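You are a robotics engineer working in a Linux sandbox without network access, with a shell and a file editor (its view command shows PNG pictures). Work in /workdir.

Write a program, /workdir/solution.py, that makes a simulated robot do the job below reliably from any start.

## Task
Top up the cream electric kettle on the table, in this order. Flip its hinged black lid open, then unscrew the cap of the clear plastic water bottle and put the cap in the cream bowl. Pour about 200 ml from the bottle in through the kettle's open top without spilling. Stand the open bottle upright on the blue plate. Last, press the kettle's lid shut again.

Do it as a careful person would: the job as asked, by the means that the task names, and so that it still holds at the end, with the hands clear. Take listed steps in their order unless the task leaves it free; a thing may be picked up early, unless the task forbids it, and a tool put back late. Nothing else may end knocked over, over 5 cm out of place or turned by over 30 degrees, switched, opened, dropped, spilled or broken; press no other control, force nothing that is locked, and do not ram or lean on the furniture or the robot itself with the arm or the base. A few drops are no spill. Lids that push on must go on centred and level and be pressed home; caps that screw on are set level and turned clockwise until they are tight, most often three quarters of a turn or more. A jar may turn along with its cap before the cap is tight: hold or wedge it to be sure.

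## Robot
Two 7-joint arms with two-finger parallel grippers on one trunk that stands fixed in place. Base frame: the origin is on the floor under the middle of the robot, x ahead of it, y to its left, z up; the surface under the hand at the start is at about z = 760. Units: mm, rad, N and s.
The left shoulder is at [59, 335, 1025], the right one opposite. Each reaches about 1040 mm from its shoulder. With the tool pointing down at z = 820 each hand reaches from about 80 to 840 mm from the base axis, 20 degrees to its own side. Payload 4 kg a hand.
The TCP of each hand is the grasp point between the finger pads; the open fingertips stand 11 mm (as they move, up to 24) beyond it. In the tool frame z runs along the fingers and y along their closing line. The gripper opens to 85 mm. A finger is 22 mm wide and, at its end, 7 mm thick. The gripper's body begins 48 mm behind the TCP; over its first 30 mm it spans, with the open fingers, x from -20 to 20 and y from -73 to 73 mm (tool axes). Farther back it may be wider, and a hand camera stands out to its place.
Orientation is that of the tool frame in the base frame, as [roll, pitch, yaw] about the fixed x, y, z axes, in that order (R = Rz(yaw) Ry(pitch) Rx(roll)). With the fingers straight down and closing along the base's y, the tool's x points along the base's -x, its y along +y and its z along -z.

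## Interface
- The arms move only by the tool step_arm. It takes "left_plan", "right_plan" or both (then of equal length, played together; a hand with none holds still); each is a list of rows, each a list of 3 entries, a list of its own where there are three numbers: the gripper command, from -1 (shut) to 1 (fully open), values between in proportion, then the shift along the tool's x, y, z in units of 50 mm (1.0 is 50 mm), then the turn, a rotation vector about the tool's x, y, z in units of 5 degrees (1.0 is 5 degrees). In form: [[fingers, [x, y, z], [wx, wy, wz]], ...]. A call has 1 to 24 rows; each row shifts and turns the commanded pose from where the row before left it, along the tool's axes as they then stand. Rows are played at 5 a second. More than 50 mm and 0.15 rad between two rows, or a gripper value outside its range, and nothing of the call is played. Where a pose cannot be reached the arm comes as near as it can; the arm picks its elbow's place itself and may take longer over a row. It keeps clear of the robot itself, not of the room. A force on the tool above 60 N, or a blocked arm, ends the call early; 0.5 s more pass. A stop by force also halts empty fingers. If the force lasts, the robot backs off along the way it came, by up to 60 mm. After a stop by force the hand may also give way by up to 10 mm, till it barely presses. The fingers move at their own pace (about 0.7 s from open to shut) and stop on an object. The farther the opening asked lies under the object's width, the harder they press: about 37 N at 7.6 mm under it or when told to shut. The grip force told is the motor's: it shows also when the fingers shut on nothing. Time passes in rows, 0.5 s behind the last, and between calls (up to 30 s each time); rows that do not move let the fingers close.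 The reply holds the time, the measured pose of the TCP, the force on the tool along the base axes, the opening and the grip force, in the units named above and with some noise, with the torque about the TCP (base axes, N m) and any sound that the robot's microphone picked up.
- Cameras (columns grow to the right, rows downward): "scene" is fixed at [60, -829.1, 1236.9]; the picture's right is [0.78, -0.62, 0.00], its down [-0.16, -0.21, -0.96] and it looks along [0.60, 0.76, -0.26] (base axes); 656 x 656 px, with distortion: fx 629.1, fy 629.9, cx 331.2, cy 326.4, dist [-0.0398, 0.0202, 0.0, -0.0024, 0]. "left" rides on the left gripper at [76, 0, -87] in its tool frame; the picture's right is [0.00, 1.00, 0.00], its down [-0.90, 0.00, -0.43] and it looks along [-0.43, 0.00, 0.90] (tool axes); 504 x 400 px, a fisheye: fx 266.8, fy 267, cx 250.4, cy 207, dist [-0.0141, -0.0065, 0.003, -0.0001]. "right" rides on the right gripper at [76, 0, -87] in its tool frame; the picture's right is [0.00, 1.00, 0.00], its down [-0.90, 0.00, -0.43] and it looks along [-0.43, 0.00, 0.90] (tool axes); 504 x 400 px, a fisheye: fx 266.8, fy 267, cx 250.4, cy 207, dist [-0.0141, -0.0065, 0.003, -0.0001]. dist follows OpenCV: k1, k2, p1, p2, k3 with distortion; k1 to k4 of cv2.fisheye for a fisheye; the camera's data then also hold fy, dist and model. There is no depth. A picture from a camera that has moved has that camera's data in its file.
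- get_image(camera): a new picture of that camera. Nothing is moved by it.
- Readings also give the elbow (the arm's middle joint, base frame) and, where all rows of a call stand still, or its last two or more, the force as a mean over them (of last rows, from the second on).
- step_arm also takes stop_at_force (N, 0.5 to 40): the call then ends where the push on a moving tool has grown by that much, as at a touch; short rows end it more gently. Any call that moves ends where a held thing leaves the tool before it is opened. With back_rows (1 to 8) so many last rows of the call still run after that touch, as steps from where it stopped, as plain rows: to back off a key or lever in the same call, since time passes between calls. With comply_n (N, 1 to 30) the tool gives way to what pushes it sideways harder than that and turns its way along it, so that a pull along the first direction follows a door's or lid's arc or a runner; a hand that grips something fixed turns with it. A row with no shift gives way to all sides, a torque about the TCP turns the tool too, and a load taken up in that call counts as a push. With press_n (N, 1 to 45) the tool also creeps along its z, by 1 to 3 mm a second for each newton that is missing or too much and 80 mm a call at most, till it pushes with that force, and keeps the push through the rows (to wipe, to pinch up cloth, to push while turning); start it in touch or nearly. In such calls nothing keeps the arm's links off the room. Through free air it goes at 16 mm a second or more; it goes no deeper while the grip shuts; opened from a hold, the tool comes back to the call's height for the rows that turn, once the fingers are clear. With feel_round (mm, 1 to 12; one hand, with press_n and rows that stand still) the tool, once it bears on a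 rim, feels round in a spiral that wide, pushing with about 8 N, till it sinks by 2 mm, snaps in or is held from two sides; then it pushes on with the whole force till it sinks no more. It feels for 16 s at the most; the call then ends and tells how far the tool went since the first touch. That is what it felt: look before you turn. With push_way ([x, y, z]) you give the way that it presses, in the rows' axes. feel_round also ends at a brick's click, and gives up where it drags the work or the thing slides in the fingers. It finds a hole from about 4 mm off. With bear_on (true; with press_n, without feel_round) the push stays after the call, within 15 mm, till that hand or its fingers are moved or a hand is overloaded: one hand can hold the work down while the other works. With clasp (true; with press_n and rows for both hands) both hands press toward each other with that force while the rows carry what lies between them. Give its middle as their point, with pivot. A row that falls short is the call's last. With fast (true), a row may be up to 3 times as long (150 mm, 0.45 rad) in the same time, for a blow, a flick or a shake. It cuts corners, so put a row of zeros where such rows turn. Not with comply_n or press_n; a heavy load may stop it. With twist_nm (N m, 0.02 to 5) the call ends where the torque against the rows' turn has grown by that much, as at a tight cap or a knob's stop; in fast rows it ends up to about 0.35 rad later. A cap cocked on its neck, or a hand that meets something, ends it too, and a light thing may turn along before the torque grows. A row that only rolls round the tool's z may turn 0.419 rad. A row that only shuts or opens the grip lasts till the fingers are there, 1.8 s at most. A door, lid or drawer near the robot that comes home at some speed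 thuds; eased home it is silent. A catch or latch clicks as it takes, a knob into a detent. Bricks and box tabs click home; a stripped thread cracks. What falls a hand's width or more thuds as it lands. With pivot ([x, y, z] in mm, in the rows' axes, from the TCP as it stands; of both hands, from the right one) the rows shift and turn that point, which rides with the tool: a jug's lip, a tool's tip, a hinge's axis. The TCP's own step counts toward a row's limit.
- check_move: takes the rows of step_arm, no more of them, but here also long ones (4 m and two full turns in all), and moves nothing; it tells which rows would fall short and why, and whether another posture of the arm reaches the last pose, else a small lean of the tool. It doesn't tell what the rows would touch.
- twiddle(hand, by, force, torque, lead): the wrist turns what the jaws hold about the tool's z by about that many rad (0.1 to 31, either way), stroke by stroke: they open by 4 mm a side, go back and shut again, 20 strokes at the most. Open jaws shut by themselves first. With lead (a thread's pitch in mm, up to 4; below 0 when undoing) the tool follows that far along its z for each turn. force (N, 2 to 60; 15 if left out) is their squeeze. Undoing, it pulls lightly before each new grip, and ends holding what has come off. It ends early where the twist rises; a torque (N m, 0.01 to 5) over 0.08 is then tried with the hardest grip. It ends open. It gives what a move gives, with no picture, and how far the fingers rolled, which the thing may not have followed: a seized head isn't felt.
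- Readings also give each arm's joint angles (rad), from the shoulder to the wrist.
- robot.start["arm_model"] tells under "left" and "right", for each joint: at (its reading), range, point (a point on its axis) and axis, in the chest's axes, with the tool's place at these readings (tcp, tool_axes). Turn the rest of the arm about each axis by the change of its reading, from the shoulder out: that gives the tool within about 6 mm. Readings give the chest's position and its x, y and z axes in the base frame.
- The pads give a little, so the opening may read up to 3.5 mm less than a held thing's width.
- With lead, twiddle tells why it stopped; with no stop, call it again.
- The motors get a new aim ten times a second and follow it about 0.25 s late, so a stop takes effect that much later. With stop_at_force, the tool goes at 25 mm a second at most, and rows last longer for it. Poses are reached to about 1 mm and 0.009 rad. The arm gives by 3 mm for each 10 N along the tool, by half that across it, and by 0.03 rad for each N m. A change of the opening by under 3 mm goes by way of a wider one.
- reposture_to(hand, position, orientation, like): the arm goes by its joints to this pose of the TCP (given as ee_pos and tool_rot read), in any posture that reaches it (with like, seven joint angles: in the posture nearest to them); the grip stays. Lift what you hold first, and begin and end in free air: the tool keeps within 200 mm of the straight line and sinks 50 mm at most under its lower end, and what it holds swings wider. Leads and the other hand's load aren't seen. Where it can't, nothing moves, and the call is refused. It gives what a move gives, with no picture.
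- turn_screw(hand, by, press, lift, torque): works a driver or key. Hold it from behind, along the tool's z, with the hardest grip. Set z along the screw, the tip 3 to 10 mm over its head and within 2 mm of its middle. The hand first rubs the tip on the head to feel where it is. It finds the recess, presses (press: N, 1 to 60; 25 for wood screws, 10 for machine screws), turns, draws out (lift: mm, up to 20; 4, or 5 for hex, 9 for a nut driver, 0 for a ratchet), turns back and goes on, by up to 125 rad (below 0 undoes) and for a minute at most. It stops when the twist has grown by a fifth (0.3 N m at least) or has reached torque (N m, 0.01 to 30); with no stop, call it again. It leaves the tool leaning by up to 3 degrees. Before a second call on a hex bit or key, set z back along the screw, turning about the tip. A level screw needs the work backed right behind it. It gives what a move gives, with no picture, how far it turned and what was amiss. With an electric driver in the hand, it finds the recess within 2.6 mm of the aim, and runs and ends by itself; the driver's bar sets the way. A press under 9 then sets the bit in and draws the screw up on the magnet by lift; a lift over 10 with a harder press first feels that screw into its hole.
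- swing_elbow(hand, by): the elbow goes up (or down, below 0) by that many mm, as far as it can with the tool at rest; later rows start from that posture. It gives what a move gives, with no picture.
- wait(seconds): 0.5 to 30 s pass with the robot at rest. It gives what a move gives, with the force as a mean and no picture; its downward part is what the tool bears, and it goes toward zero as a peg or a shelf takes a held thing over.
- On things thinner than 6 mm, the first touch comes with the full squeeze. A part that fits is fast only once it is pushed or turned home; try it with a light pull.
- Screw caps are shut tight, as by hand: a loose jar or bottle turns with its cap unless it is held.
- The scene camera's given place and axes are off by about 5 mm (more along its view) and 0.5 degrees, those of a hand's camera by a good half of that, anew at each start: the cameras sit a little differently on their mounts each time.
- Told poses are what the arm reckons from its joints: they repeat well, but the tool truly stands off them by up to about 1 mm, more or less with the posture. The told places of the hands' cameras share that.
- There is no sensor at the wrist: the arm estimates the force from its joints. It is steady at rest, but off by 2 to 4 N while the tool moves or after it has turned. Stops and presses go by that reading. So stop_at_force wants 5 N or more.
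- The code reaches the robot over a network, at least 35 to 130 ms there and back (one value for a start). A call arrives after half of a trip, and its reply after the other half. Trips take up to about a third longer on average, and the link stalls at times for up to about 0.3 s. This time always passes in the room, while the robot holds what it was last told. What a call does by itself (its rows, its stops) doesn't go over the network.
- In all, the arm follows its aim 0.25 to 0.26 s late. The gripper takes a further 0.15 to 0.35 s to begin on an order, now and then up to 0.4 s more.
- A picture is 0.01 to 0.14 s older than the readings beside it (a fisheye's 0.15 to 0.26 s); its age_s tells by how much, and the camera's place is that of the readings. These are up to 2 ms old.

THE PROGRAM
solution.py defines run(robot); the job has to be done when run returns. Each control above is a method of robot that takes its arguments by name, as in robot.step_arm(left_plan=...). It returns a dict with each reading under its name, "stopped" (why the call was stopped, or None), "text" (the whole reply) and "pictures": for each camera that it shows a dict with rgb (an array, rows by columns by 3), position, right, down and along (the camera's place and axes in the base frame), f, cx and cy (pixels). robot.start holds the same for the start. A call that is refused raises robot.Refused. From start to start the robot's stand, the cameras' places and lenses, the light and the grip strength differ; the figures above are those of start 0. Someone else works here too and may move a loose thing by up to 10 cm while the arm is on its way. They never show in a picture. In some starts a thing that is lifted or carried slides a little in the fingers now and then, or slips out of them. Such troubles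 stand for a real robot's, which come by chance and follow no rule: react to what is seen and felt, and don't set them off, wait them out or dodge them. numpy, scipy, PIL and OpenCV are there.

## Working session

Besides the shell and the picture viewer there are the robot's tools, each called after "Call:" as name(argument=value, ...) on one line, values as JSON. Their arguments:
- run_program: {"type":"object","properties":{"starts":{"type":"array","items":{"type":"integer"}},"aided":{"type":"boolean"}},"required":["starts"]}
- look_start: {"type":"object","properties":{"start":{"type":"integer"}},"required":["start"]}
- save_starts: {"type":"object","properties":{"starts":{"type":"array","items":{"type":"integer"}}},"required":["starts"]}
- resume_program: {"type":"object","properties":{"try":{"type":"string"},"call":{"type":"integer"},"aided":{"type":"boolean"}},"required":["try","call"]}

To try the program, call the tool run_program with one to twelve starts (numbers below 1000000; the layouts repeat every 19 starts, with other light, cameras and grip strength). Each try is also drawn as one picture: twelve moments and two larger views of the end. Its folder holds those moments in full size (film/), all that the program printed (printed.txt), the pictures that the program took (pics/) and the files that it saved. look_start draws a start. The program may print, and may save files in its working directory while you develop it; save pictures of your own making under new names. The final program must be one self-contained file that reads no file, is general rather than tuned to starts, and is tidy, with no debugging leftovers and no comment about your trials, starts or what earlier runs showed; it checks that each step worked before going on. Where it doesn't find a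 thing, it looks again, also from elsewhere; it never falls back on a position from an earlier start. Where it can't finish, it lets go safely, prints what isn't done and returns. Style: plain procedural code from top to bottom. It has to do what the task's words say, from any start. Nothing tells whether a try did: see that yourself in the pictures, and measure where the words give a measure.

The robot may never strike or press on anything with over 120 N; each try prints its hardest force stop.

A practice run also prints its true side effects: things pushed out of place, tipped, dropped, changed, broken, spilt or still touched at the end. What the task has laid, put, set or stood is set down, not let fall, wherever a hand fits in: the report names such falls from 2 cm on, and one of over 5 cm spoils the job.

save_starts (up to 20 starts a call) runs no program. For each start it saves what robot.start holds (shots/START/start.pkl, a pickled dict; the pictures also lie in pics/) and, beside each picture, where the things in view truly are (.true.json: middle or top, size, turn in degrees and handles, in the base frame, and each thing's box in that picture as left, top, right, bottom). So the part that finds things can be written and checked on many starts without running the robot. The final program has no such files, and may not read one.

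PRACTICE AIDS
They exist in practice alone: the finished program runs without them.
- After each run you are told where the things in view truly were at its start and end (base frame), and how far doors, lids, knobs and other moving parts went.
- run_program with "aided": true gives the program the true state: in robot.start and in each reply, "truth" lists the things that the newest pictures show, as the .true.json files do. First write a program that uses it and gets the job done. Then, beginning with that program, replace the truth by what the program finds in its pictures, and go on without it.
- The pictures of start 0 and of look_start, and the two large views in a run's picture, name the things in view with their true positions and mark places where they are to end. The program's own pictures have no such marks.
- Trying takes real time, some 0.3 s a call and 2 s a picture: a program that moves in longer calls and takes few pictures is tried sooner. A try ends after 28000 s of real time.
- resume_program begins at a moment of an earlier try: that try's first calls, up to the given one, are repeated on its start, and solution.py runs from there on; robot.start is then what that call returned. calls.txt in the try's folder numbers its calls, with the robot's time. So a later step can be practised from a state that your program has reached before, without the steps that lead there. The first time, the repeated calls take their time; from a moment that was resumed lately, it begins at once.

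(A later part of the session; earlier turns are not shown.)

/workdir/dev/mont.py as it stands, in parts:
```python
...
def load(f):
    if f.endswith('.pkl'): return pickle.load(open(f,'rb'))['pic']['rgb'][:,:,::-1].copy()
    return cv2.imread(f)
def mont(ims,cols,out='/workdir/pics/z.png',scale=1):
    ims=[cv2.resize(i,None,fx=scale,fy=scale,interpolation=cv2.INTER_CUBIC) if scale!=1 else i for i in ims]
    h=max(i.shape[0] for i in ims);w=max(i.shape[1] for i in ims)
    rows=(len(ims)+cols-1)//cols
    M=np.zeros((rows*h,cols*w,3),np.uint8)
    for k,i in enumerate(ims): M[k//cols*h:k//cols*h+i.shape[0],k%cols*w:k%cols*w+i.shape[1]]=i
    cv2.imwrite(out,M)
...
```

View /workdir/pics/z2.png

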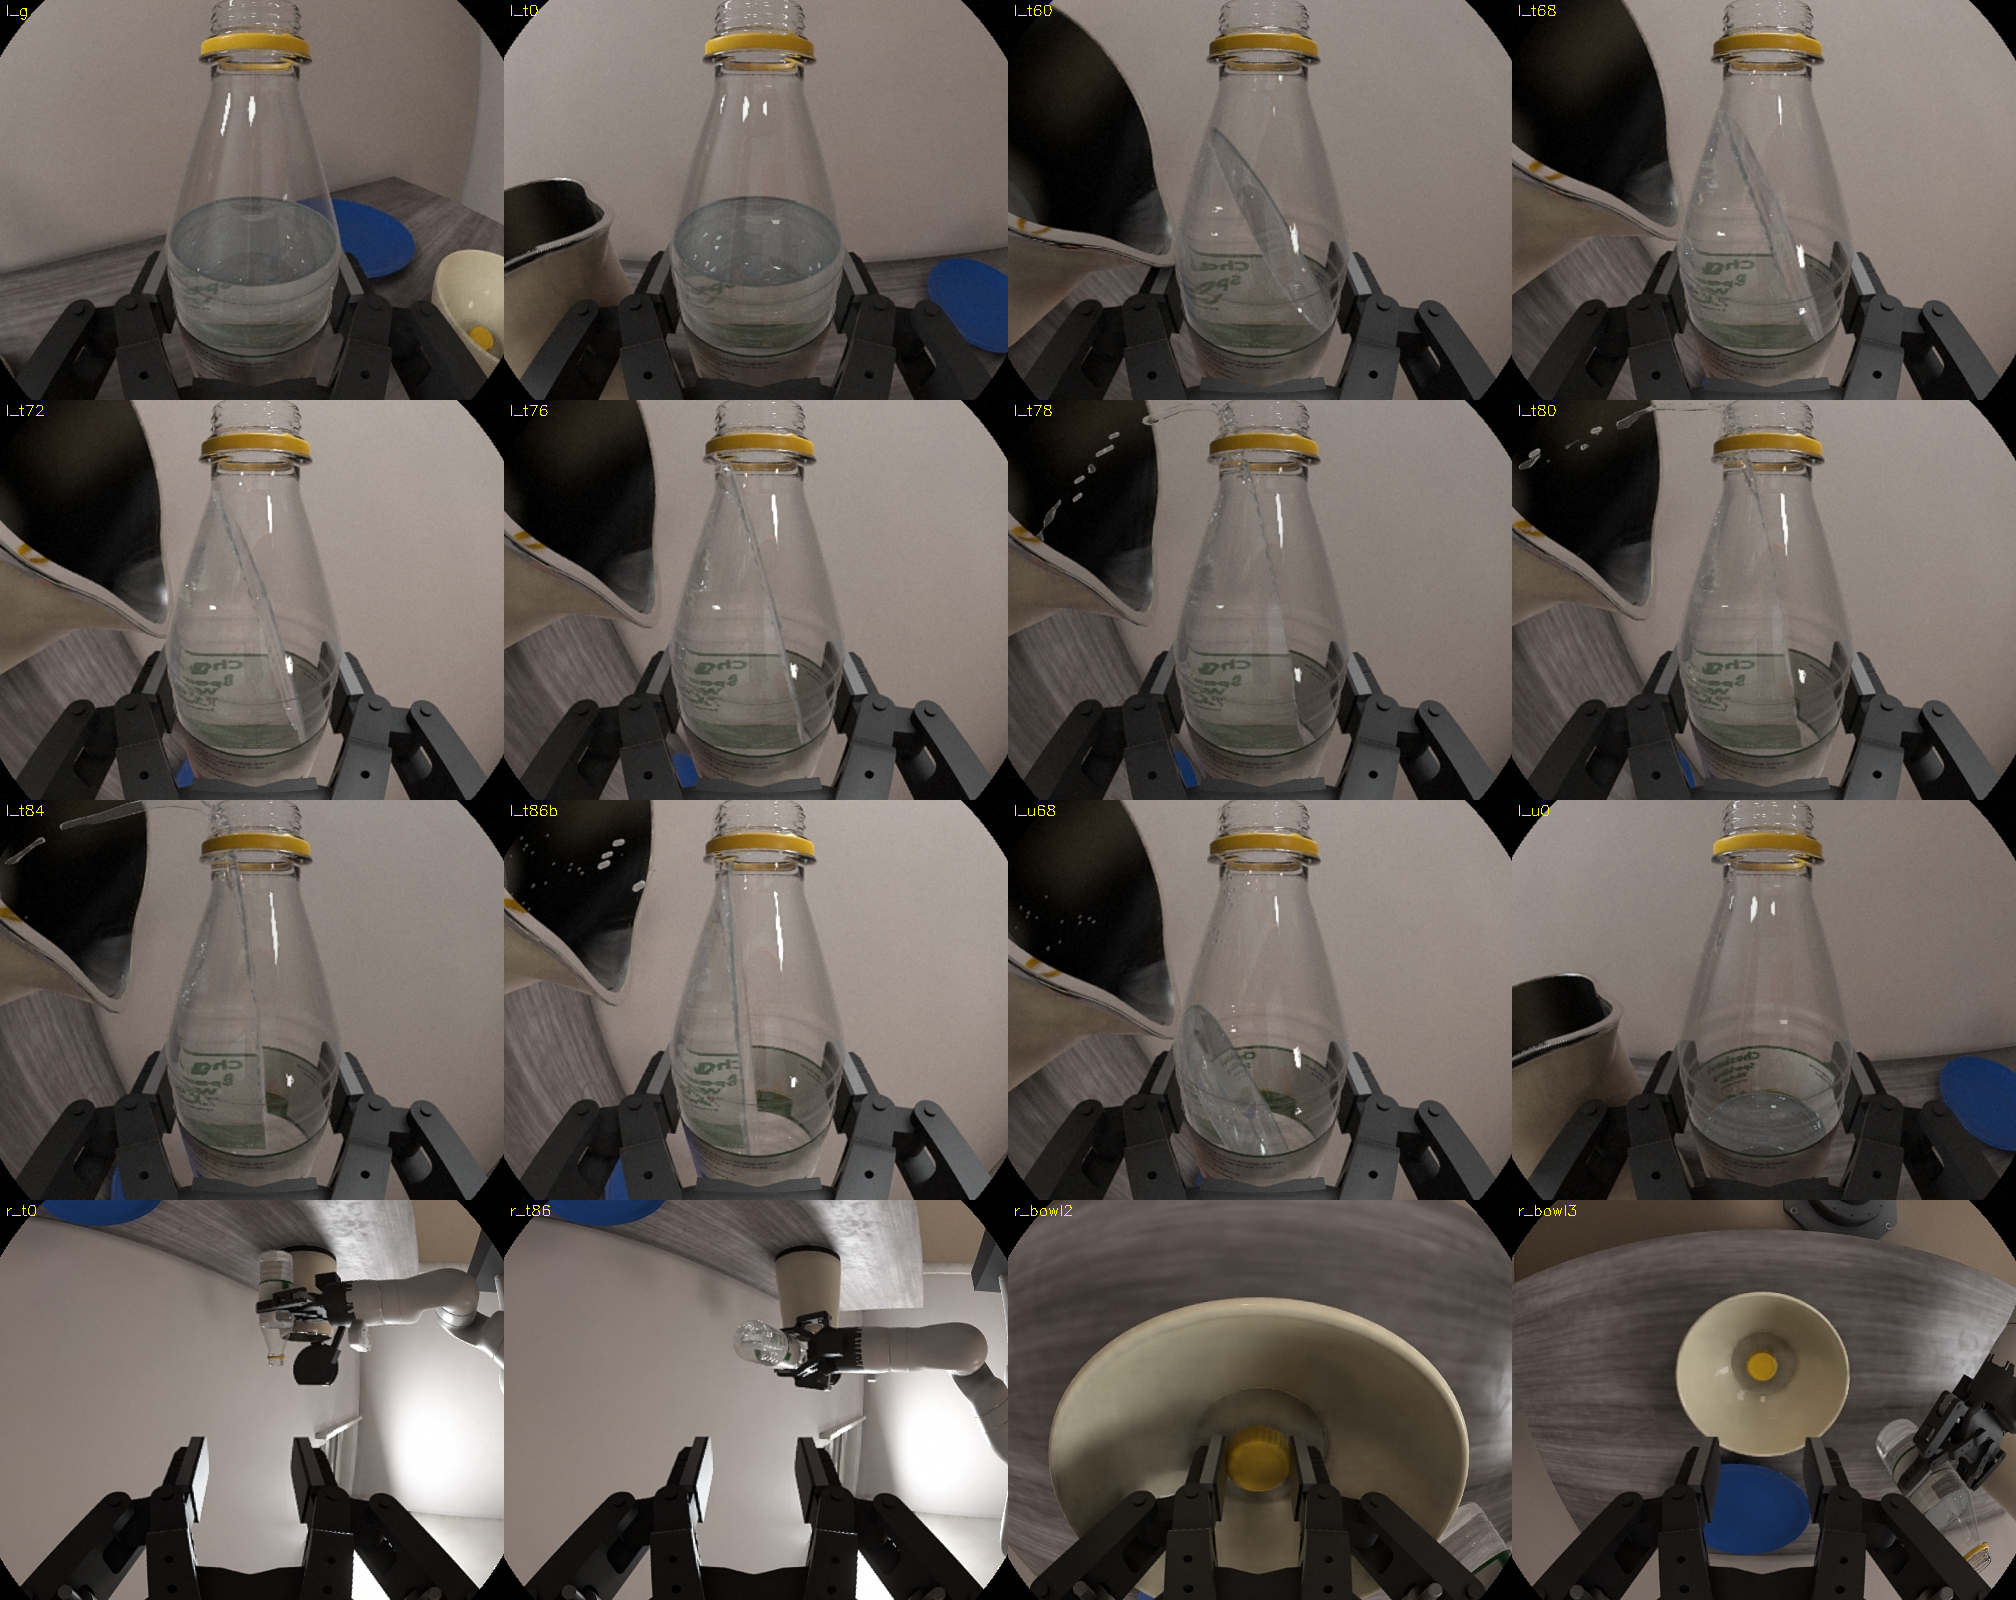

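View /workdir/pics/z.png

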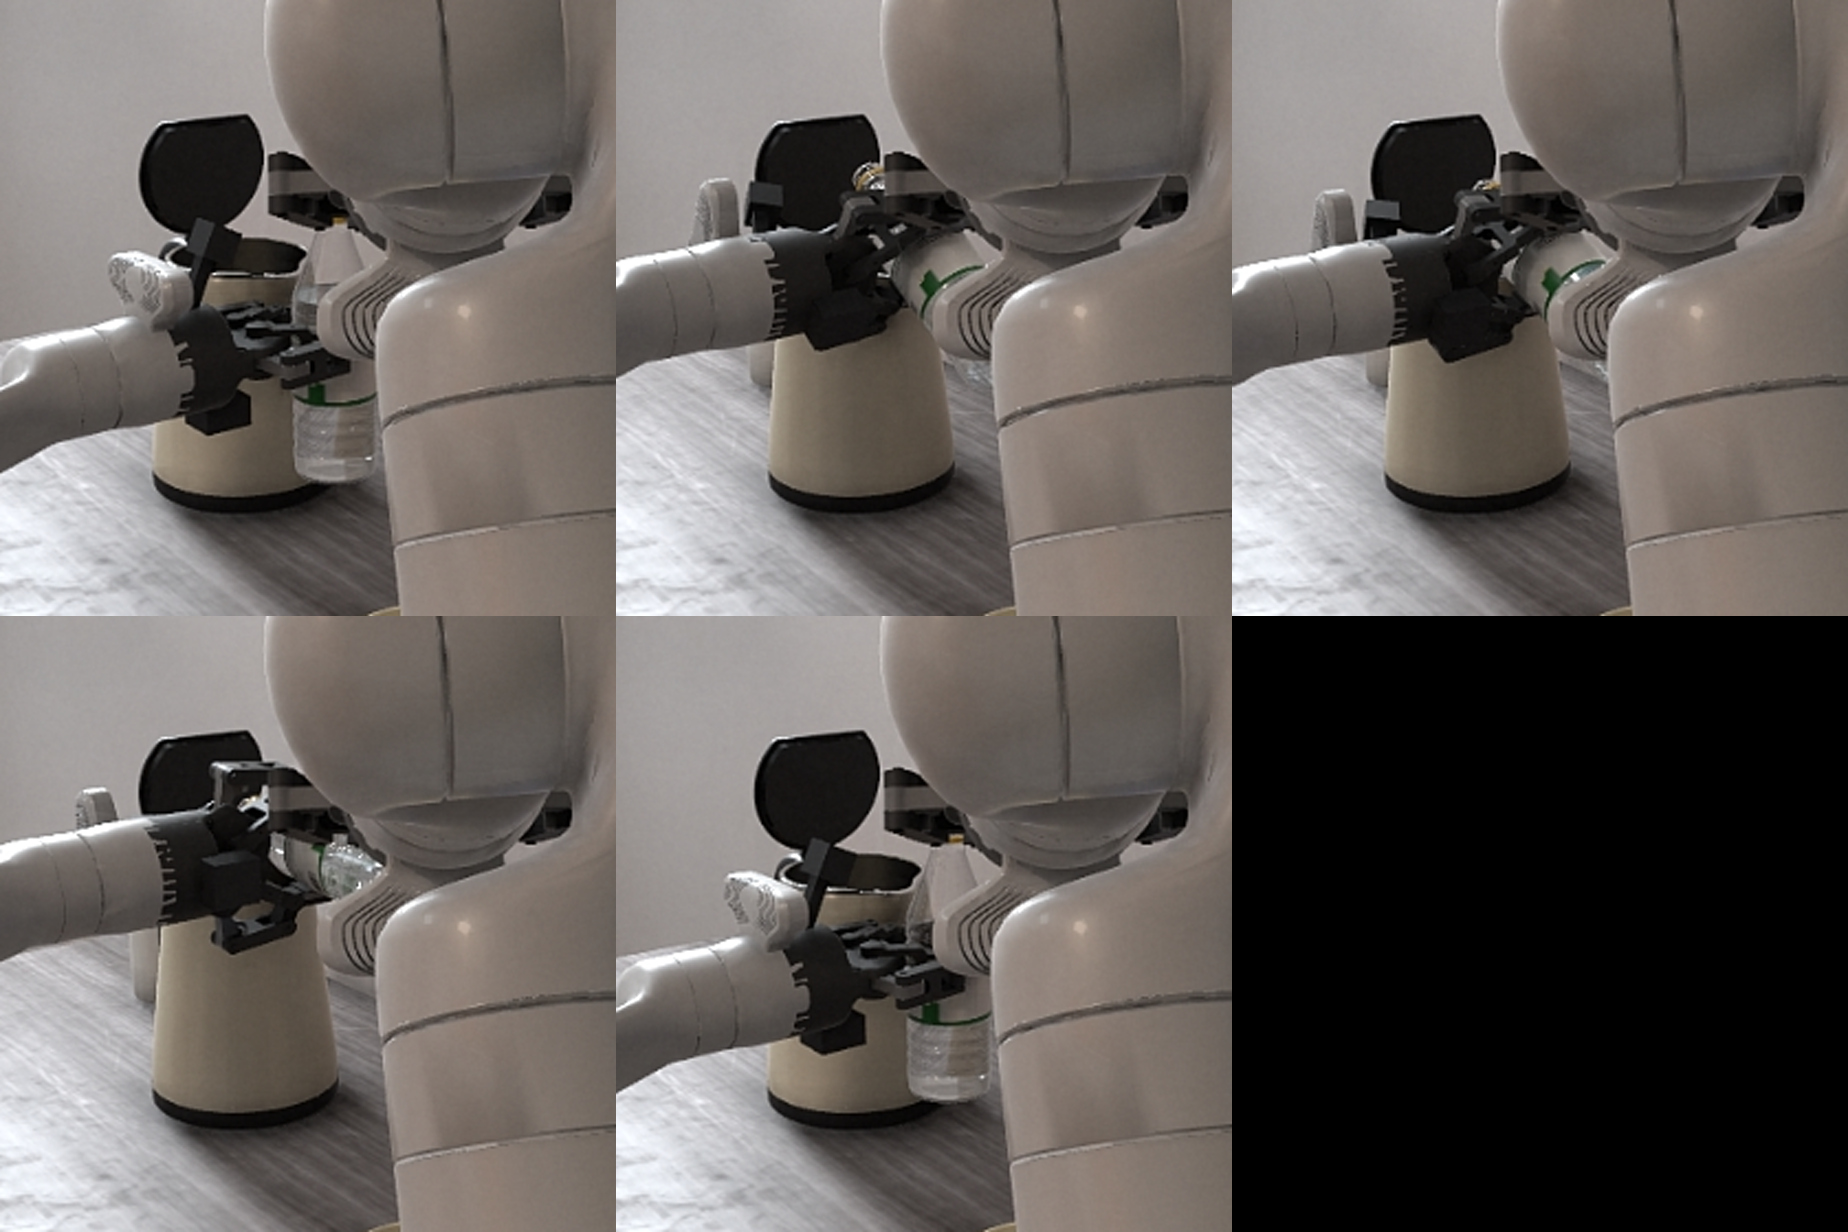

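```bash
cd /workdir/runs/006_start0; ls -lt --time-style=full-iso *.pkl | tac | awk '{print $7,$9}' | cut -c1-8,19-; ls -l --time-style=full-iso film.png printed.txt calls.txt; ls film; grep stopped printed.txt | cut -c180-; top -bn1 | head -12
```

```text
04:47:26 r_up.pkl
04:47:37 r_bowl.pkl
04:47:45 r_bowl2.pkl
04:47:52 r_bowl3.pkl
04:48:15 l_g.pkl
04:48:24 l_up.pkl
04:48:34 l_t0.pkl
04:48:36 r_t0.pkl
04:48:37 s_t0.pkl
04:48:53 l_t60.pkl
04:48:56 r_t60.pkl
04:48:57 s_t60.pkl
04:49:18 l_t68.pkl
04:49:19 s_t68.pkl
04:49:31 l_t72.pkl
04:49:58 l_t74.pkl
04:50:23 l_t76.pkl
04:50:48 l_t78.pkl
04:56:37 l_t80.pkl
05:03:36 l_t82.pkl
05:11:08 l_t84.pkl
05:18:45 l_t85.pkl
05:24:02 l_t86.pkl
05:27:45 r_t86.pkl
05:27:48 s_t86.pkl
05:28:13 l_t86b.pkl
05:28:50 l_u68.pkl
05:29:05 l_u0.pkl
05:29:08 r_u0.pkl
05:29:09 s_u0.pkl
-rw-r--r-- 1 agent agent   3577 1970-01-01 00:00:00.000000000 +0000 calls.txt
-rw-r--r-- 1 agent agent 900488 1970-01-01 00:00:00.000000000 +0000 film.png
-rw-r--r-- 1 agent agent   7179 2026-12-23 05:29:01.135025705 +0000 printed.txt
00_40s.png
01_58s.png
02_77s.png
03_113s.png
04_129s.png
05_156s.png
06_175s.png
07_199s.png
08_238s.png
09_265s.png
10_303s.png
11_324s.png
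stopped in row 10 (right hand): the force on the tool changed by as much as was asked; the commanded pose now lies on the row's line, as far along as the tool got ["stopped in row 10 (right hand): the force on the tool changed by as much as was asked; the commanded pose now lies on the row's line, as far along as the tool got"]
top - 05:30:53 up  1:02,  0 users,  load average: 0.16, 0.05, 0.01
Tasks: 80 total, 1 running, 79 sleep, 0 d-sleep, 0 stopped, 0 zombie
%Cpu(s):  2.3 us,  2.3 sy,  0.0 ni, 95.5 id,  0.0 wa,  0.0 hi,  0.0 si,  0.0 st 
MiB Mem :   3984.8 total,   3549.1 free,    275.4 used,    376.1 buff/cache     
MiB Swap:      0.0 total,      0.0 free,      0.0 used.   3709.4 avail Mem 

  PID USER      PR  NI    VIRT    RES    SHR S  %CPU  %MEM     TIME+ COMMAND
    1 root      10 -10   62440  11516   9356 S   0.0   0.3   0:08.15 process_a+
    2 root      20   0       0      0      0 S   0.0   0.0   0:00.01 kthreadd
    3 root      20   0       0      0      0 S   0.0   0.0   0:00.00 pool_work+
    4 root       0 -20       0      0      0 I   0.0   0.0   0:00.00 kworker/R+
    5 root       0 -20       0      0      0 I   0.0   0.0   0:00.00 kworker/R+
```

```bash
cd /workdir; cat > dev/cam.py <<'EOF'
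import numpy as np,cv2,pickle
from scipy.spatial.transform import Rotation as Rot
def L(f): return pickle.load(open(f,'rb'))
def axes(p): return np.column_stack([p['right'],p['down'],p['along']])
def project(p,P):
    c=(np.asarray(P,float)-p['position'])@axes(p); x,y,z=c[...,0],c[...,1],c[...,2]; k=p['dist']
    if p['model']=='fisheye':
        r=np.hypot(x,y)+1e-9; t=np.arctan2(r,z); s=t*(1+k[0]*t**2+k[1]*t**4+k[2]*t**6+k[3]*t**8)/r
        u,v=x*s,y*s
    else:
        x,y=x/z,y/z; r2=x*x+y*y; s=1+k[0]*r2+k[1]*r2**2+k[4]*r2**3
        u=x*s+2*k[2]*x*y+k[3]*(r2+2*x*x); v=y*s+k[2]*(r2+2*y*y)+2*k[3]*x*y
    return np.stack([p['cx']+p['f']*u,p['cy']+p['fy']*v],-1)
def sample(p,P,im=None):
    uv=project(p,P).astype(np.float32); return cv2.remap(p['rgb'] if im is None else im,uv[...,0],uv[...,1],cv2.INTER_CUBIC)
def grid(im,x0,dx,y0,dy,step=10):
    im=im.copy();h,w=im.shape[:2]
    for v in np.arange(np.ceil(min(x0,x0+dx*w)/step)*step,max(x0,x0+dx*w),step):
        c=int(round((v-x0)/dx)); im[::6,min(c,w-1)]=(0,0,255); cv2.putText(im,'%d'%v,(c-8,12),0,0.4,(0,255,255),1)
    for v in np.arange(np.ceil(min(y0,y0+dy*h)/step)*step,max(y0,y0+dy*h),step):
        c=int(round((v-y0)/dy)); im[min(c,h-1),::6]=(0,0,255); cv2.putText(im,'%d'%v,(0,c+4),0,0.4,(0,255,255),1)
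    return im
def lathe(p,B,z0,z1,rm,s=5):
    d=np.r_[(p['position']-B)[:2],0];D=np.linalg.norm(d);d/=D;n=np.cross([0,0,1],d)
    r,z=np.meshgrid(np.arange(-rm,rm,1/s),np.arange(z1,z0,-1/s))
    P=B+(r*r/D)[...,None]*d+(r*np.sqrt(1-(r/D)**2))[...,None]*n+z[...,None]*[0,0,1]
    return grid(sample(p,P)[:,:,::-1],-rm,1/s,z1,-1/s)
EOF
python3 - <<'EOF'
import sys; sys.path.insert(0,'/workdir/dev')
from cam import *; from mont import mont
B=np.array([590,-120,760.])
ims=[lathe(L(f)['pic'],B,-5,225,45,6) for f in ['runs/005_start0/l_b1.pkl','runs/006_start0/l_g.pkl']]
ims.append(lathe(L('shots/4/start.pkl')['pictures']['scene'],np.array([540,-70,760.]),-5,225,45,6))
mont(ims,3)
EOF
```

```text
(no output)
```

View /workdir/pics/z.png

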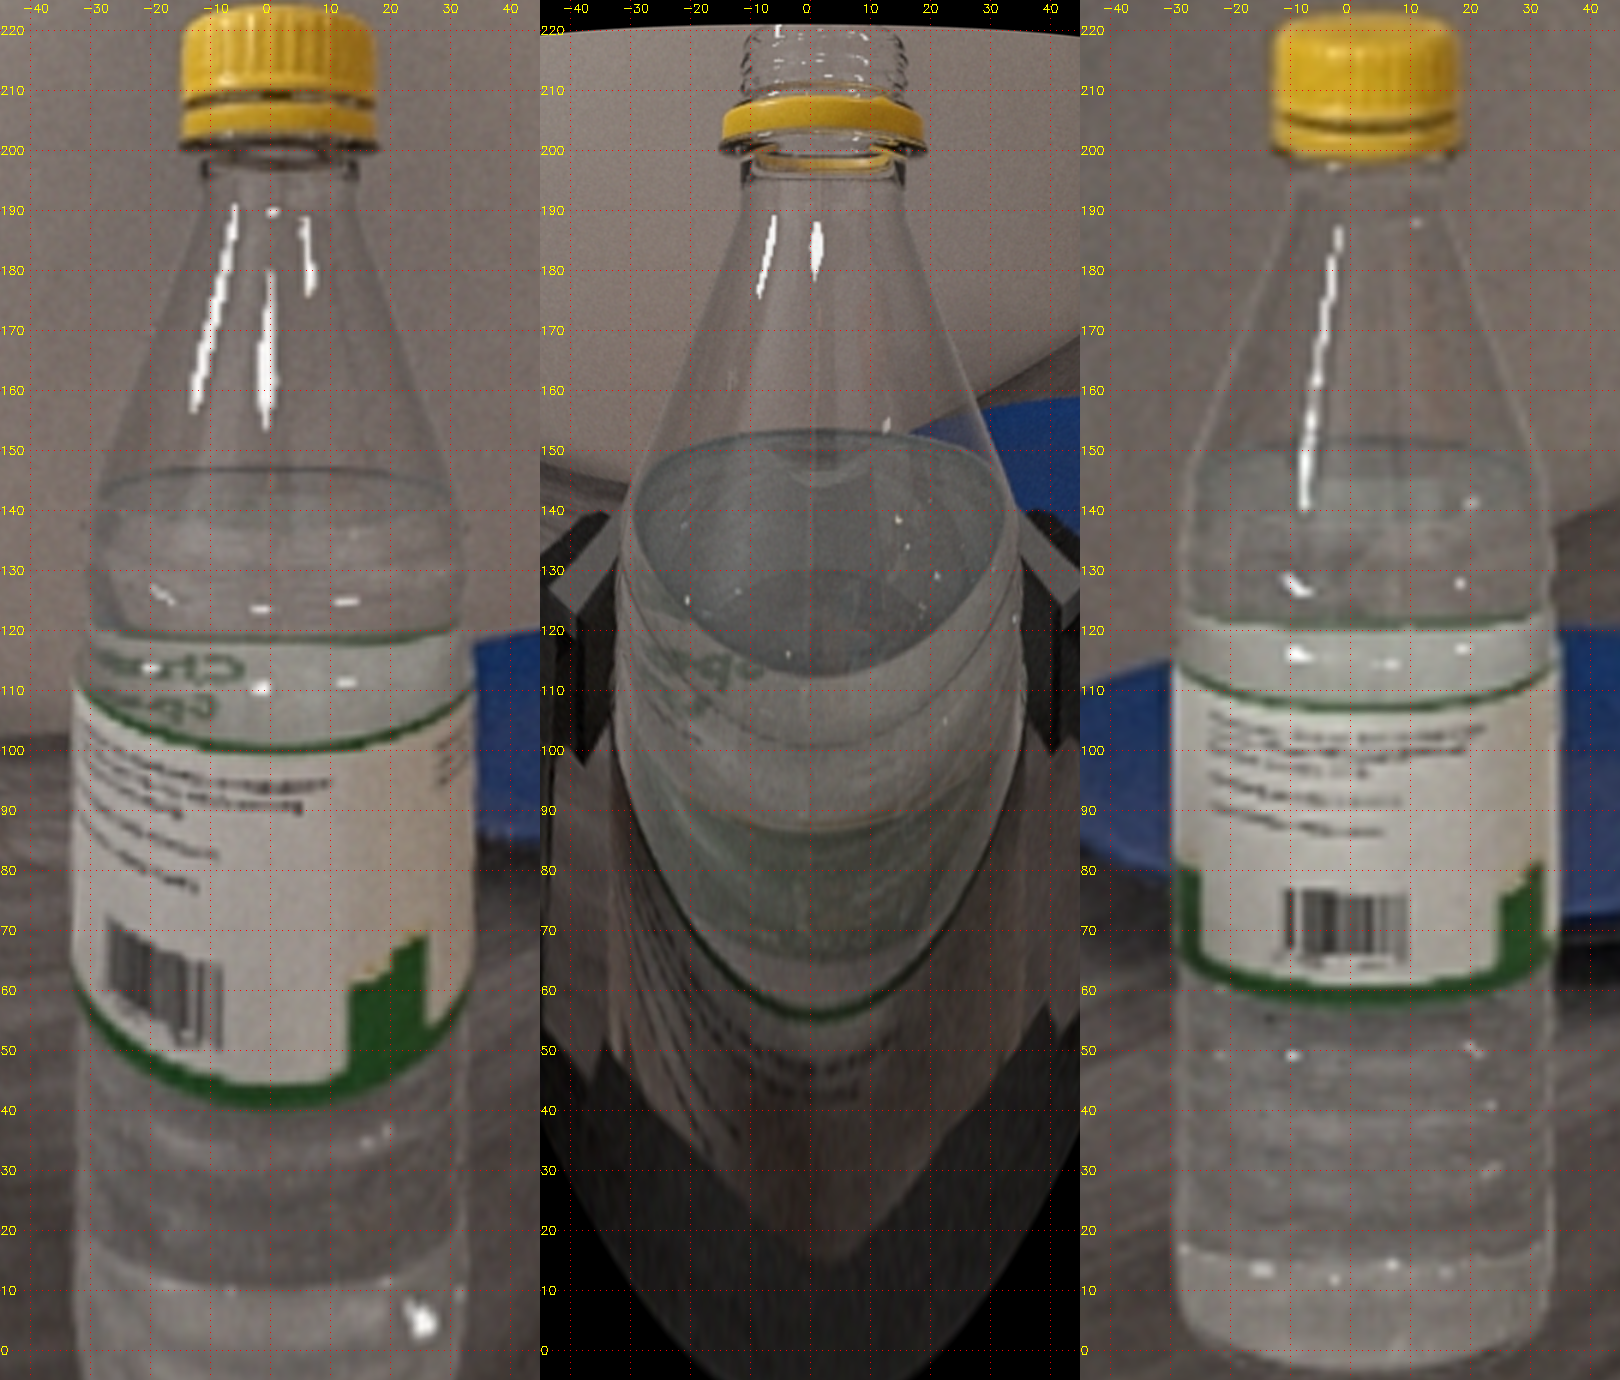

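```bash
cd /workdir; python3 - <<'EOF'
import sys; sys.path.insert(0,'/workdir/dev')
from cam import *; from mont import mont
np.set_printoptions(precision=3,suppress=True,linewidth=200)
ims=[]
for i in range(19):
    s=L(f'shots/{i}/start.pkl')
    for h in ['left','right']:
        p=s['pictures'][h]; t=np.array(s[h+'_ee_pos']); R=Rot.from_euler('xyz',s[h+'_tool_rot']).as_matrix()
        if h=='left': print(i,h,p['rgb'].shape,p['f'],p['cx'],p['cy'],p['model'],R.T@(p['position']-t),R.T@p['along'],R.T@p['right'],p['dist'], s['pictures']['scene']['f'])
        y,z=np.meshgrid(np.arange(-80,80,1/3),np.arange(30,-45,-1/3))
        P=t+np.stack([11+0*y,y,z],-1)@R.T
        im=sample(p,P)[:,:,::-1]; im=(255*(im/255.)**0.7).astype(np.uint8)
        if i<12: ims.append(grid(im,-80,1/3,30,-1/3,20))
mont(ims,4)
EOF
```

```text
0 left (400, 504, 3) 266.8 250.4 207.0 fisheye [ 76.     -0.404 -86.3  ] [-0.431 -0.001  0.902] [-0.     1.     0.001] [-0.014 -0.006  0.003 -0.   ] 629.1
1 left (400, 504, 3) 266.8 250.4 207.0 fisheye [ 76.126   0.594 -86.653] [-0.43  -0.     0.903] [-0.001  1.    -0.   ] [-0.014 -0.006  0.003 -0.   ] 662.2
2 left (400, 504, 3) 266.8 250.4 207.0 fisheye [ 76.9    -0.504 -86.1  ] [-0.432  0.002  0.902] [-0.001  1.    -0.003] [-0.014 -0.006  0.003 -0.   ] 597.7
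3 left (400, 504, 3) 266.8 250.4 207.0 fisheye [ 76.501   0.515 -85.999] [-0.429  0.001  0.903] [ 0.001  1.    -0.001] [-0.014 -0.006  0.003 -0.   ] 646.5
4 left (400, 504, 3) 266.8 250.4 207.0 fisheye [ 76.501  -0.427 -86.3  ] [-0.43   0.001  0.903] [-0.     1.    -0.002] [-0.014 -0.006  0.003 -0.   ] 837.0
5 left (400, 504, 3) 266.8 250.4 207.0 fisheye [ 75.7    -0.296 -86.3  ] [-0.43  -0.     0.903] [-0.001  1.    -0.   ] [-0.014 -0.006  0.003 -0.   ] 837.0
6 left (400, 504, 3) 266.8 250.4 207.0 fisheye [ 76.173   0.831 -86.449] [-0.431 -0.002  0.902] [-0.001  1.     0.002] [-0.014 -0.006  0.003 -0.   ] 699.9
7 left (400, 504, 3) 266.8 250.4 207.0 fisheye [ 76.428   0.444 -86.455] [-0.43   0.003  0.903] [ 0.001  1.    -0.002] [-0.014 -0.006  0.003 -0.   ] 837.0
8 left (400, 504, 3) 266.8 250.4 207.0 fisheye [ 76.7    0.69 -86.4 ] [-0.431 -0.001  0.902] [0.    1.    0.001] [-0.014 -0.006  0.003 -0.   ] 682.1
9 left (400, 504, 3) 266.8 250.4 207.0 fisheye [ 75.8     0.506 -86.3  ] [-0.43  -0.001  0.903] [0.    1.    0.001] [-0.014 -0.006  0.003 -0.   ] 664.6
10 left (400, 504, 3) 266.8 250.4 207.0 fisheye [ 76.8    -0.703 -86.2  ] [-0.431 -0.001  0.902] [-0.     1.     0.001] [-0.014 -0.006  0.003 -0.   ] 645.1
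11 left (400, 504, 3) 266.8 250.4 207.0 fisheye [ 75.999   0.996 -86.099] [-0.43  -0.002  0.903] [-0.003  1.     0.001] [-0.014 -0.006  0.003 -0.   ] 605.5
12 left (400, 504, 3) 266.8 250.4 207.0 fisheye [ 76.328  -0.689 -86.551] [-0.429  0.002  0.903] [-0.     1.    -0.002] [-0.014 -0.006  0.003 -0.   ] 687.2
13 left (400, 504, 3) 266.8 250.4 207.0 fisheye [ 76.231   0.69  -86.253] [-0.429  0.001  0.903] [-0.     1.    -0.001] [-0.014 -0.006  0.003 -0.   ] 637.2
14 left (400, 504, 3) 266.8 250.4 207.0 fisheye [ 76.574  -0.843 -86.347] [-0.43   0.     0.903] [-0.  1. -0.] [-0.014 -0.006  0.003 -0.   ] 690.2
15 left (400, 504, 3) 266.8 250.4 207.0 fisheye [ 76.9    -0.206 -86.3  ] [-0.429  0.     0.903] [0.002 1.    0.   ] [-0.014 -0.006  0.003 -0.   ] 717.9
16 left (400, 504, 3) 266.8 250.4 207.0 fisheye [ 75.9    -0.406 -86.4  ] [-0.432 -0.001  0.902] [0.001 1.    0.001] [-0.014 -0.006  0.003 -0.   ] 837.0
17 left (400, 504, 3) 266.8 250.4 207.0 fisheye [ 76.228  -0.416 -86.452] [-0.43   0.     0.903] [-0.     1.    -0.001] [-0.014 -0.006  0.003 -0.   ] 837.0
18 left (400, 504, 3) 266.8 250.4 207.0 fisheye [ 76.299   0.673 -86.6  ] [-0.43  -0.     0.903] [-0.  1.  0.] [-0.014 -0.006  0.003 -0.   ] 659.2
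```

View /workdir/pics/z.png

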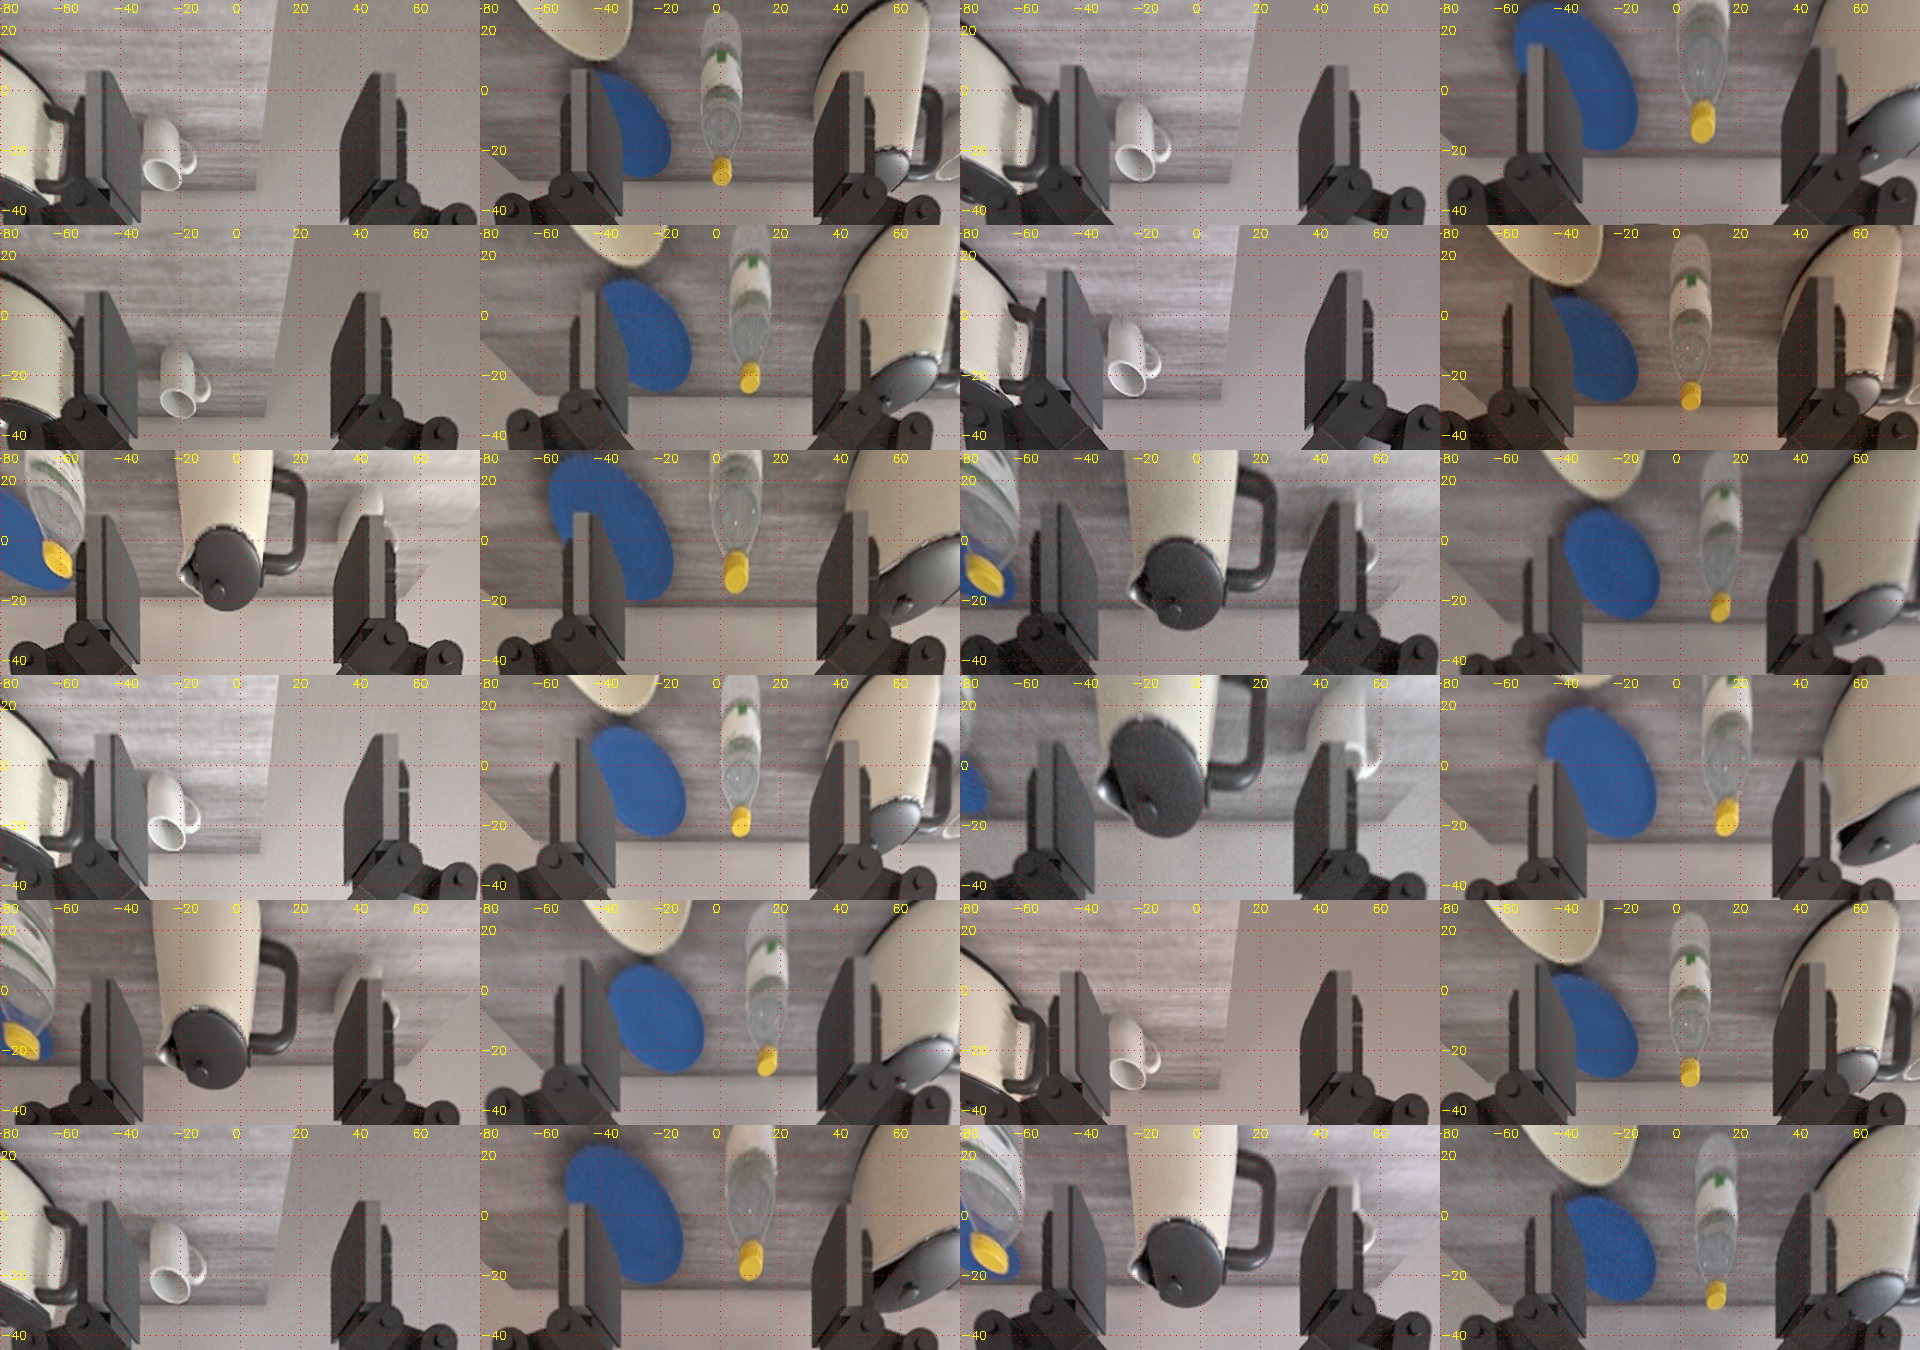

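```bash
cd /workdir; python3 - <<'EOF'
import sys; sys.path.insert(0,'/workdir/dev')
from cam import *; from mont import mont
A=[]
for i in range(19):
    s=L(f'shots/{i}/start.pkl')
    for h in ['left','right']: A.append(s['pictures'][h]['rgb'][:,:,::-1])
a=L('runs/003_start0/r_over.pkl')['pic']['rgb'][:,:,::-1]
ims=[]
for im in [a,np.median(A,0)]:
    im=(255*(im/255.)**0.6).astype(np.uint8)[230:400]
    im=cv2.resize(im,None,fx=4,fy=4,interpolation=cv2.INTER_CUBIC)
    ims.append(grid(im,-0.375,0.25,230-0.375,0.25,20))
mont(ims,1)
EOF
```

```text
(no output)
```

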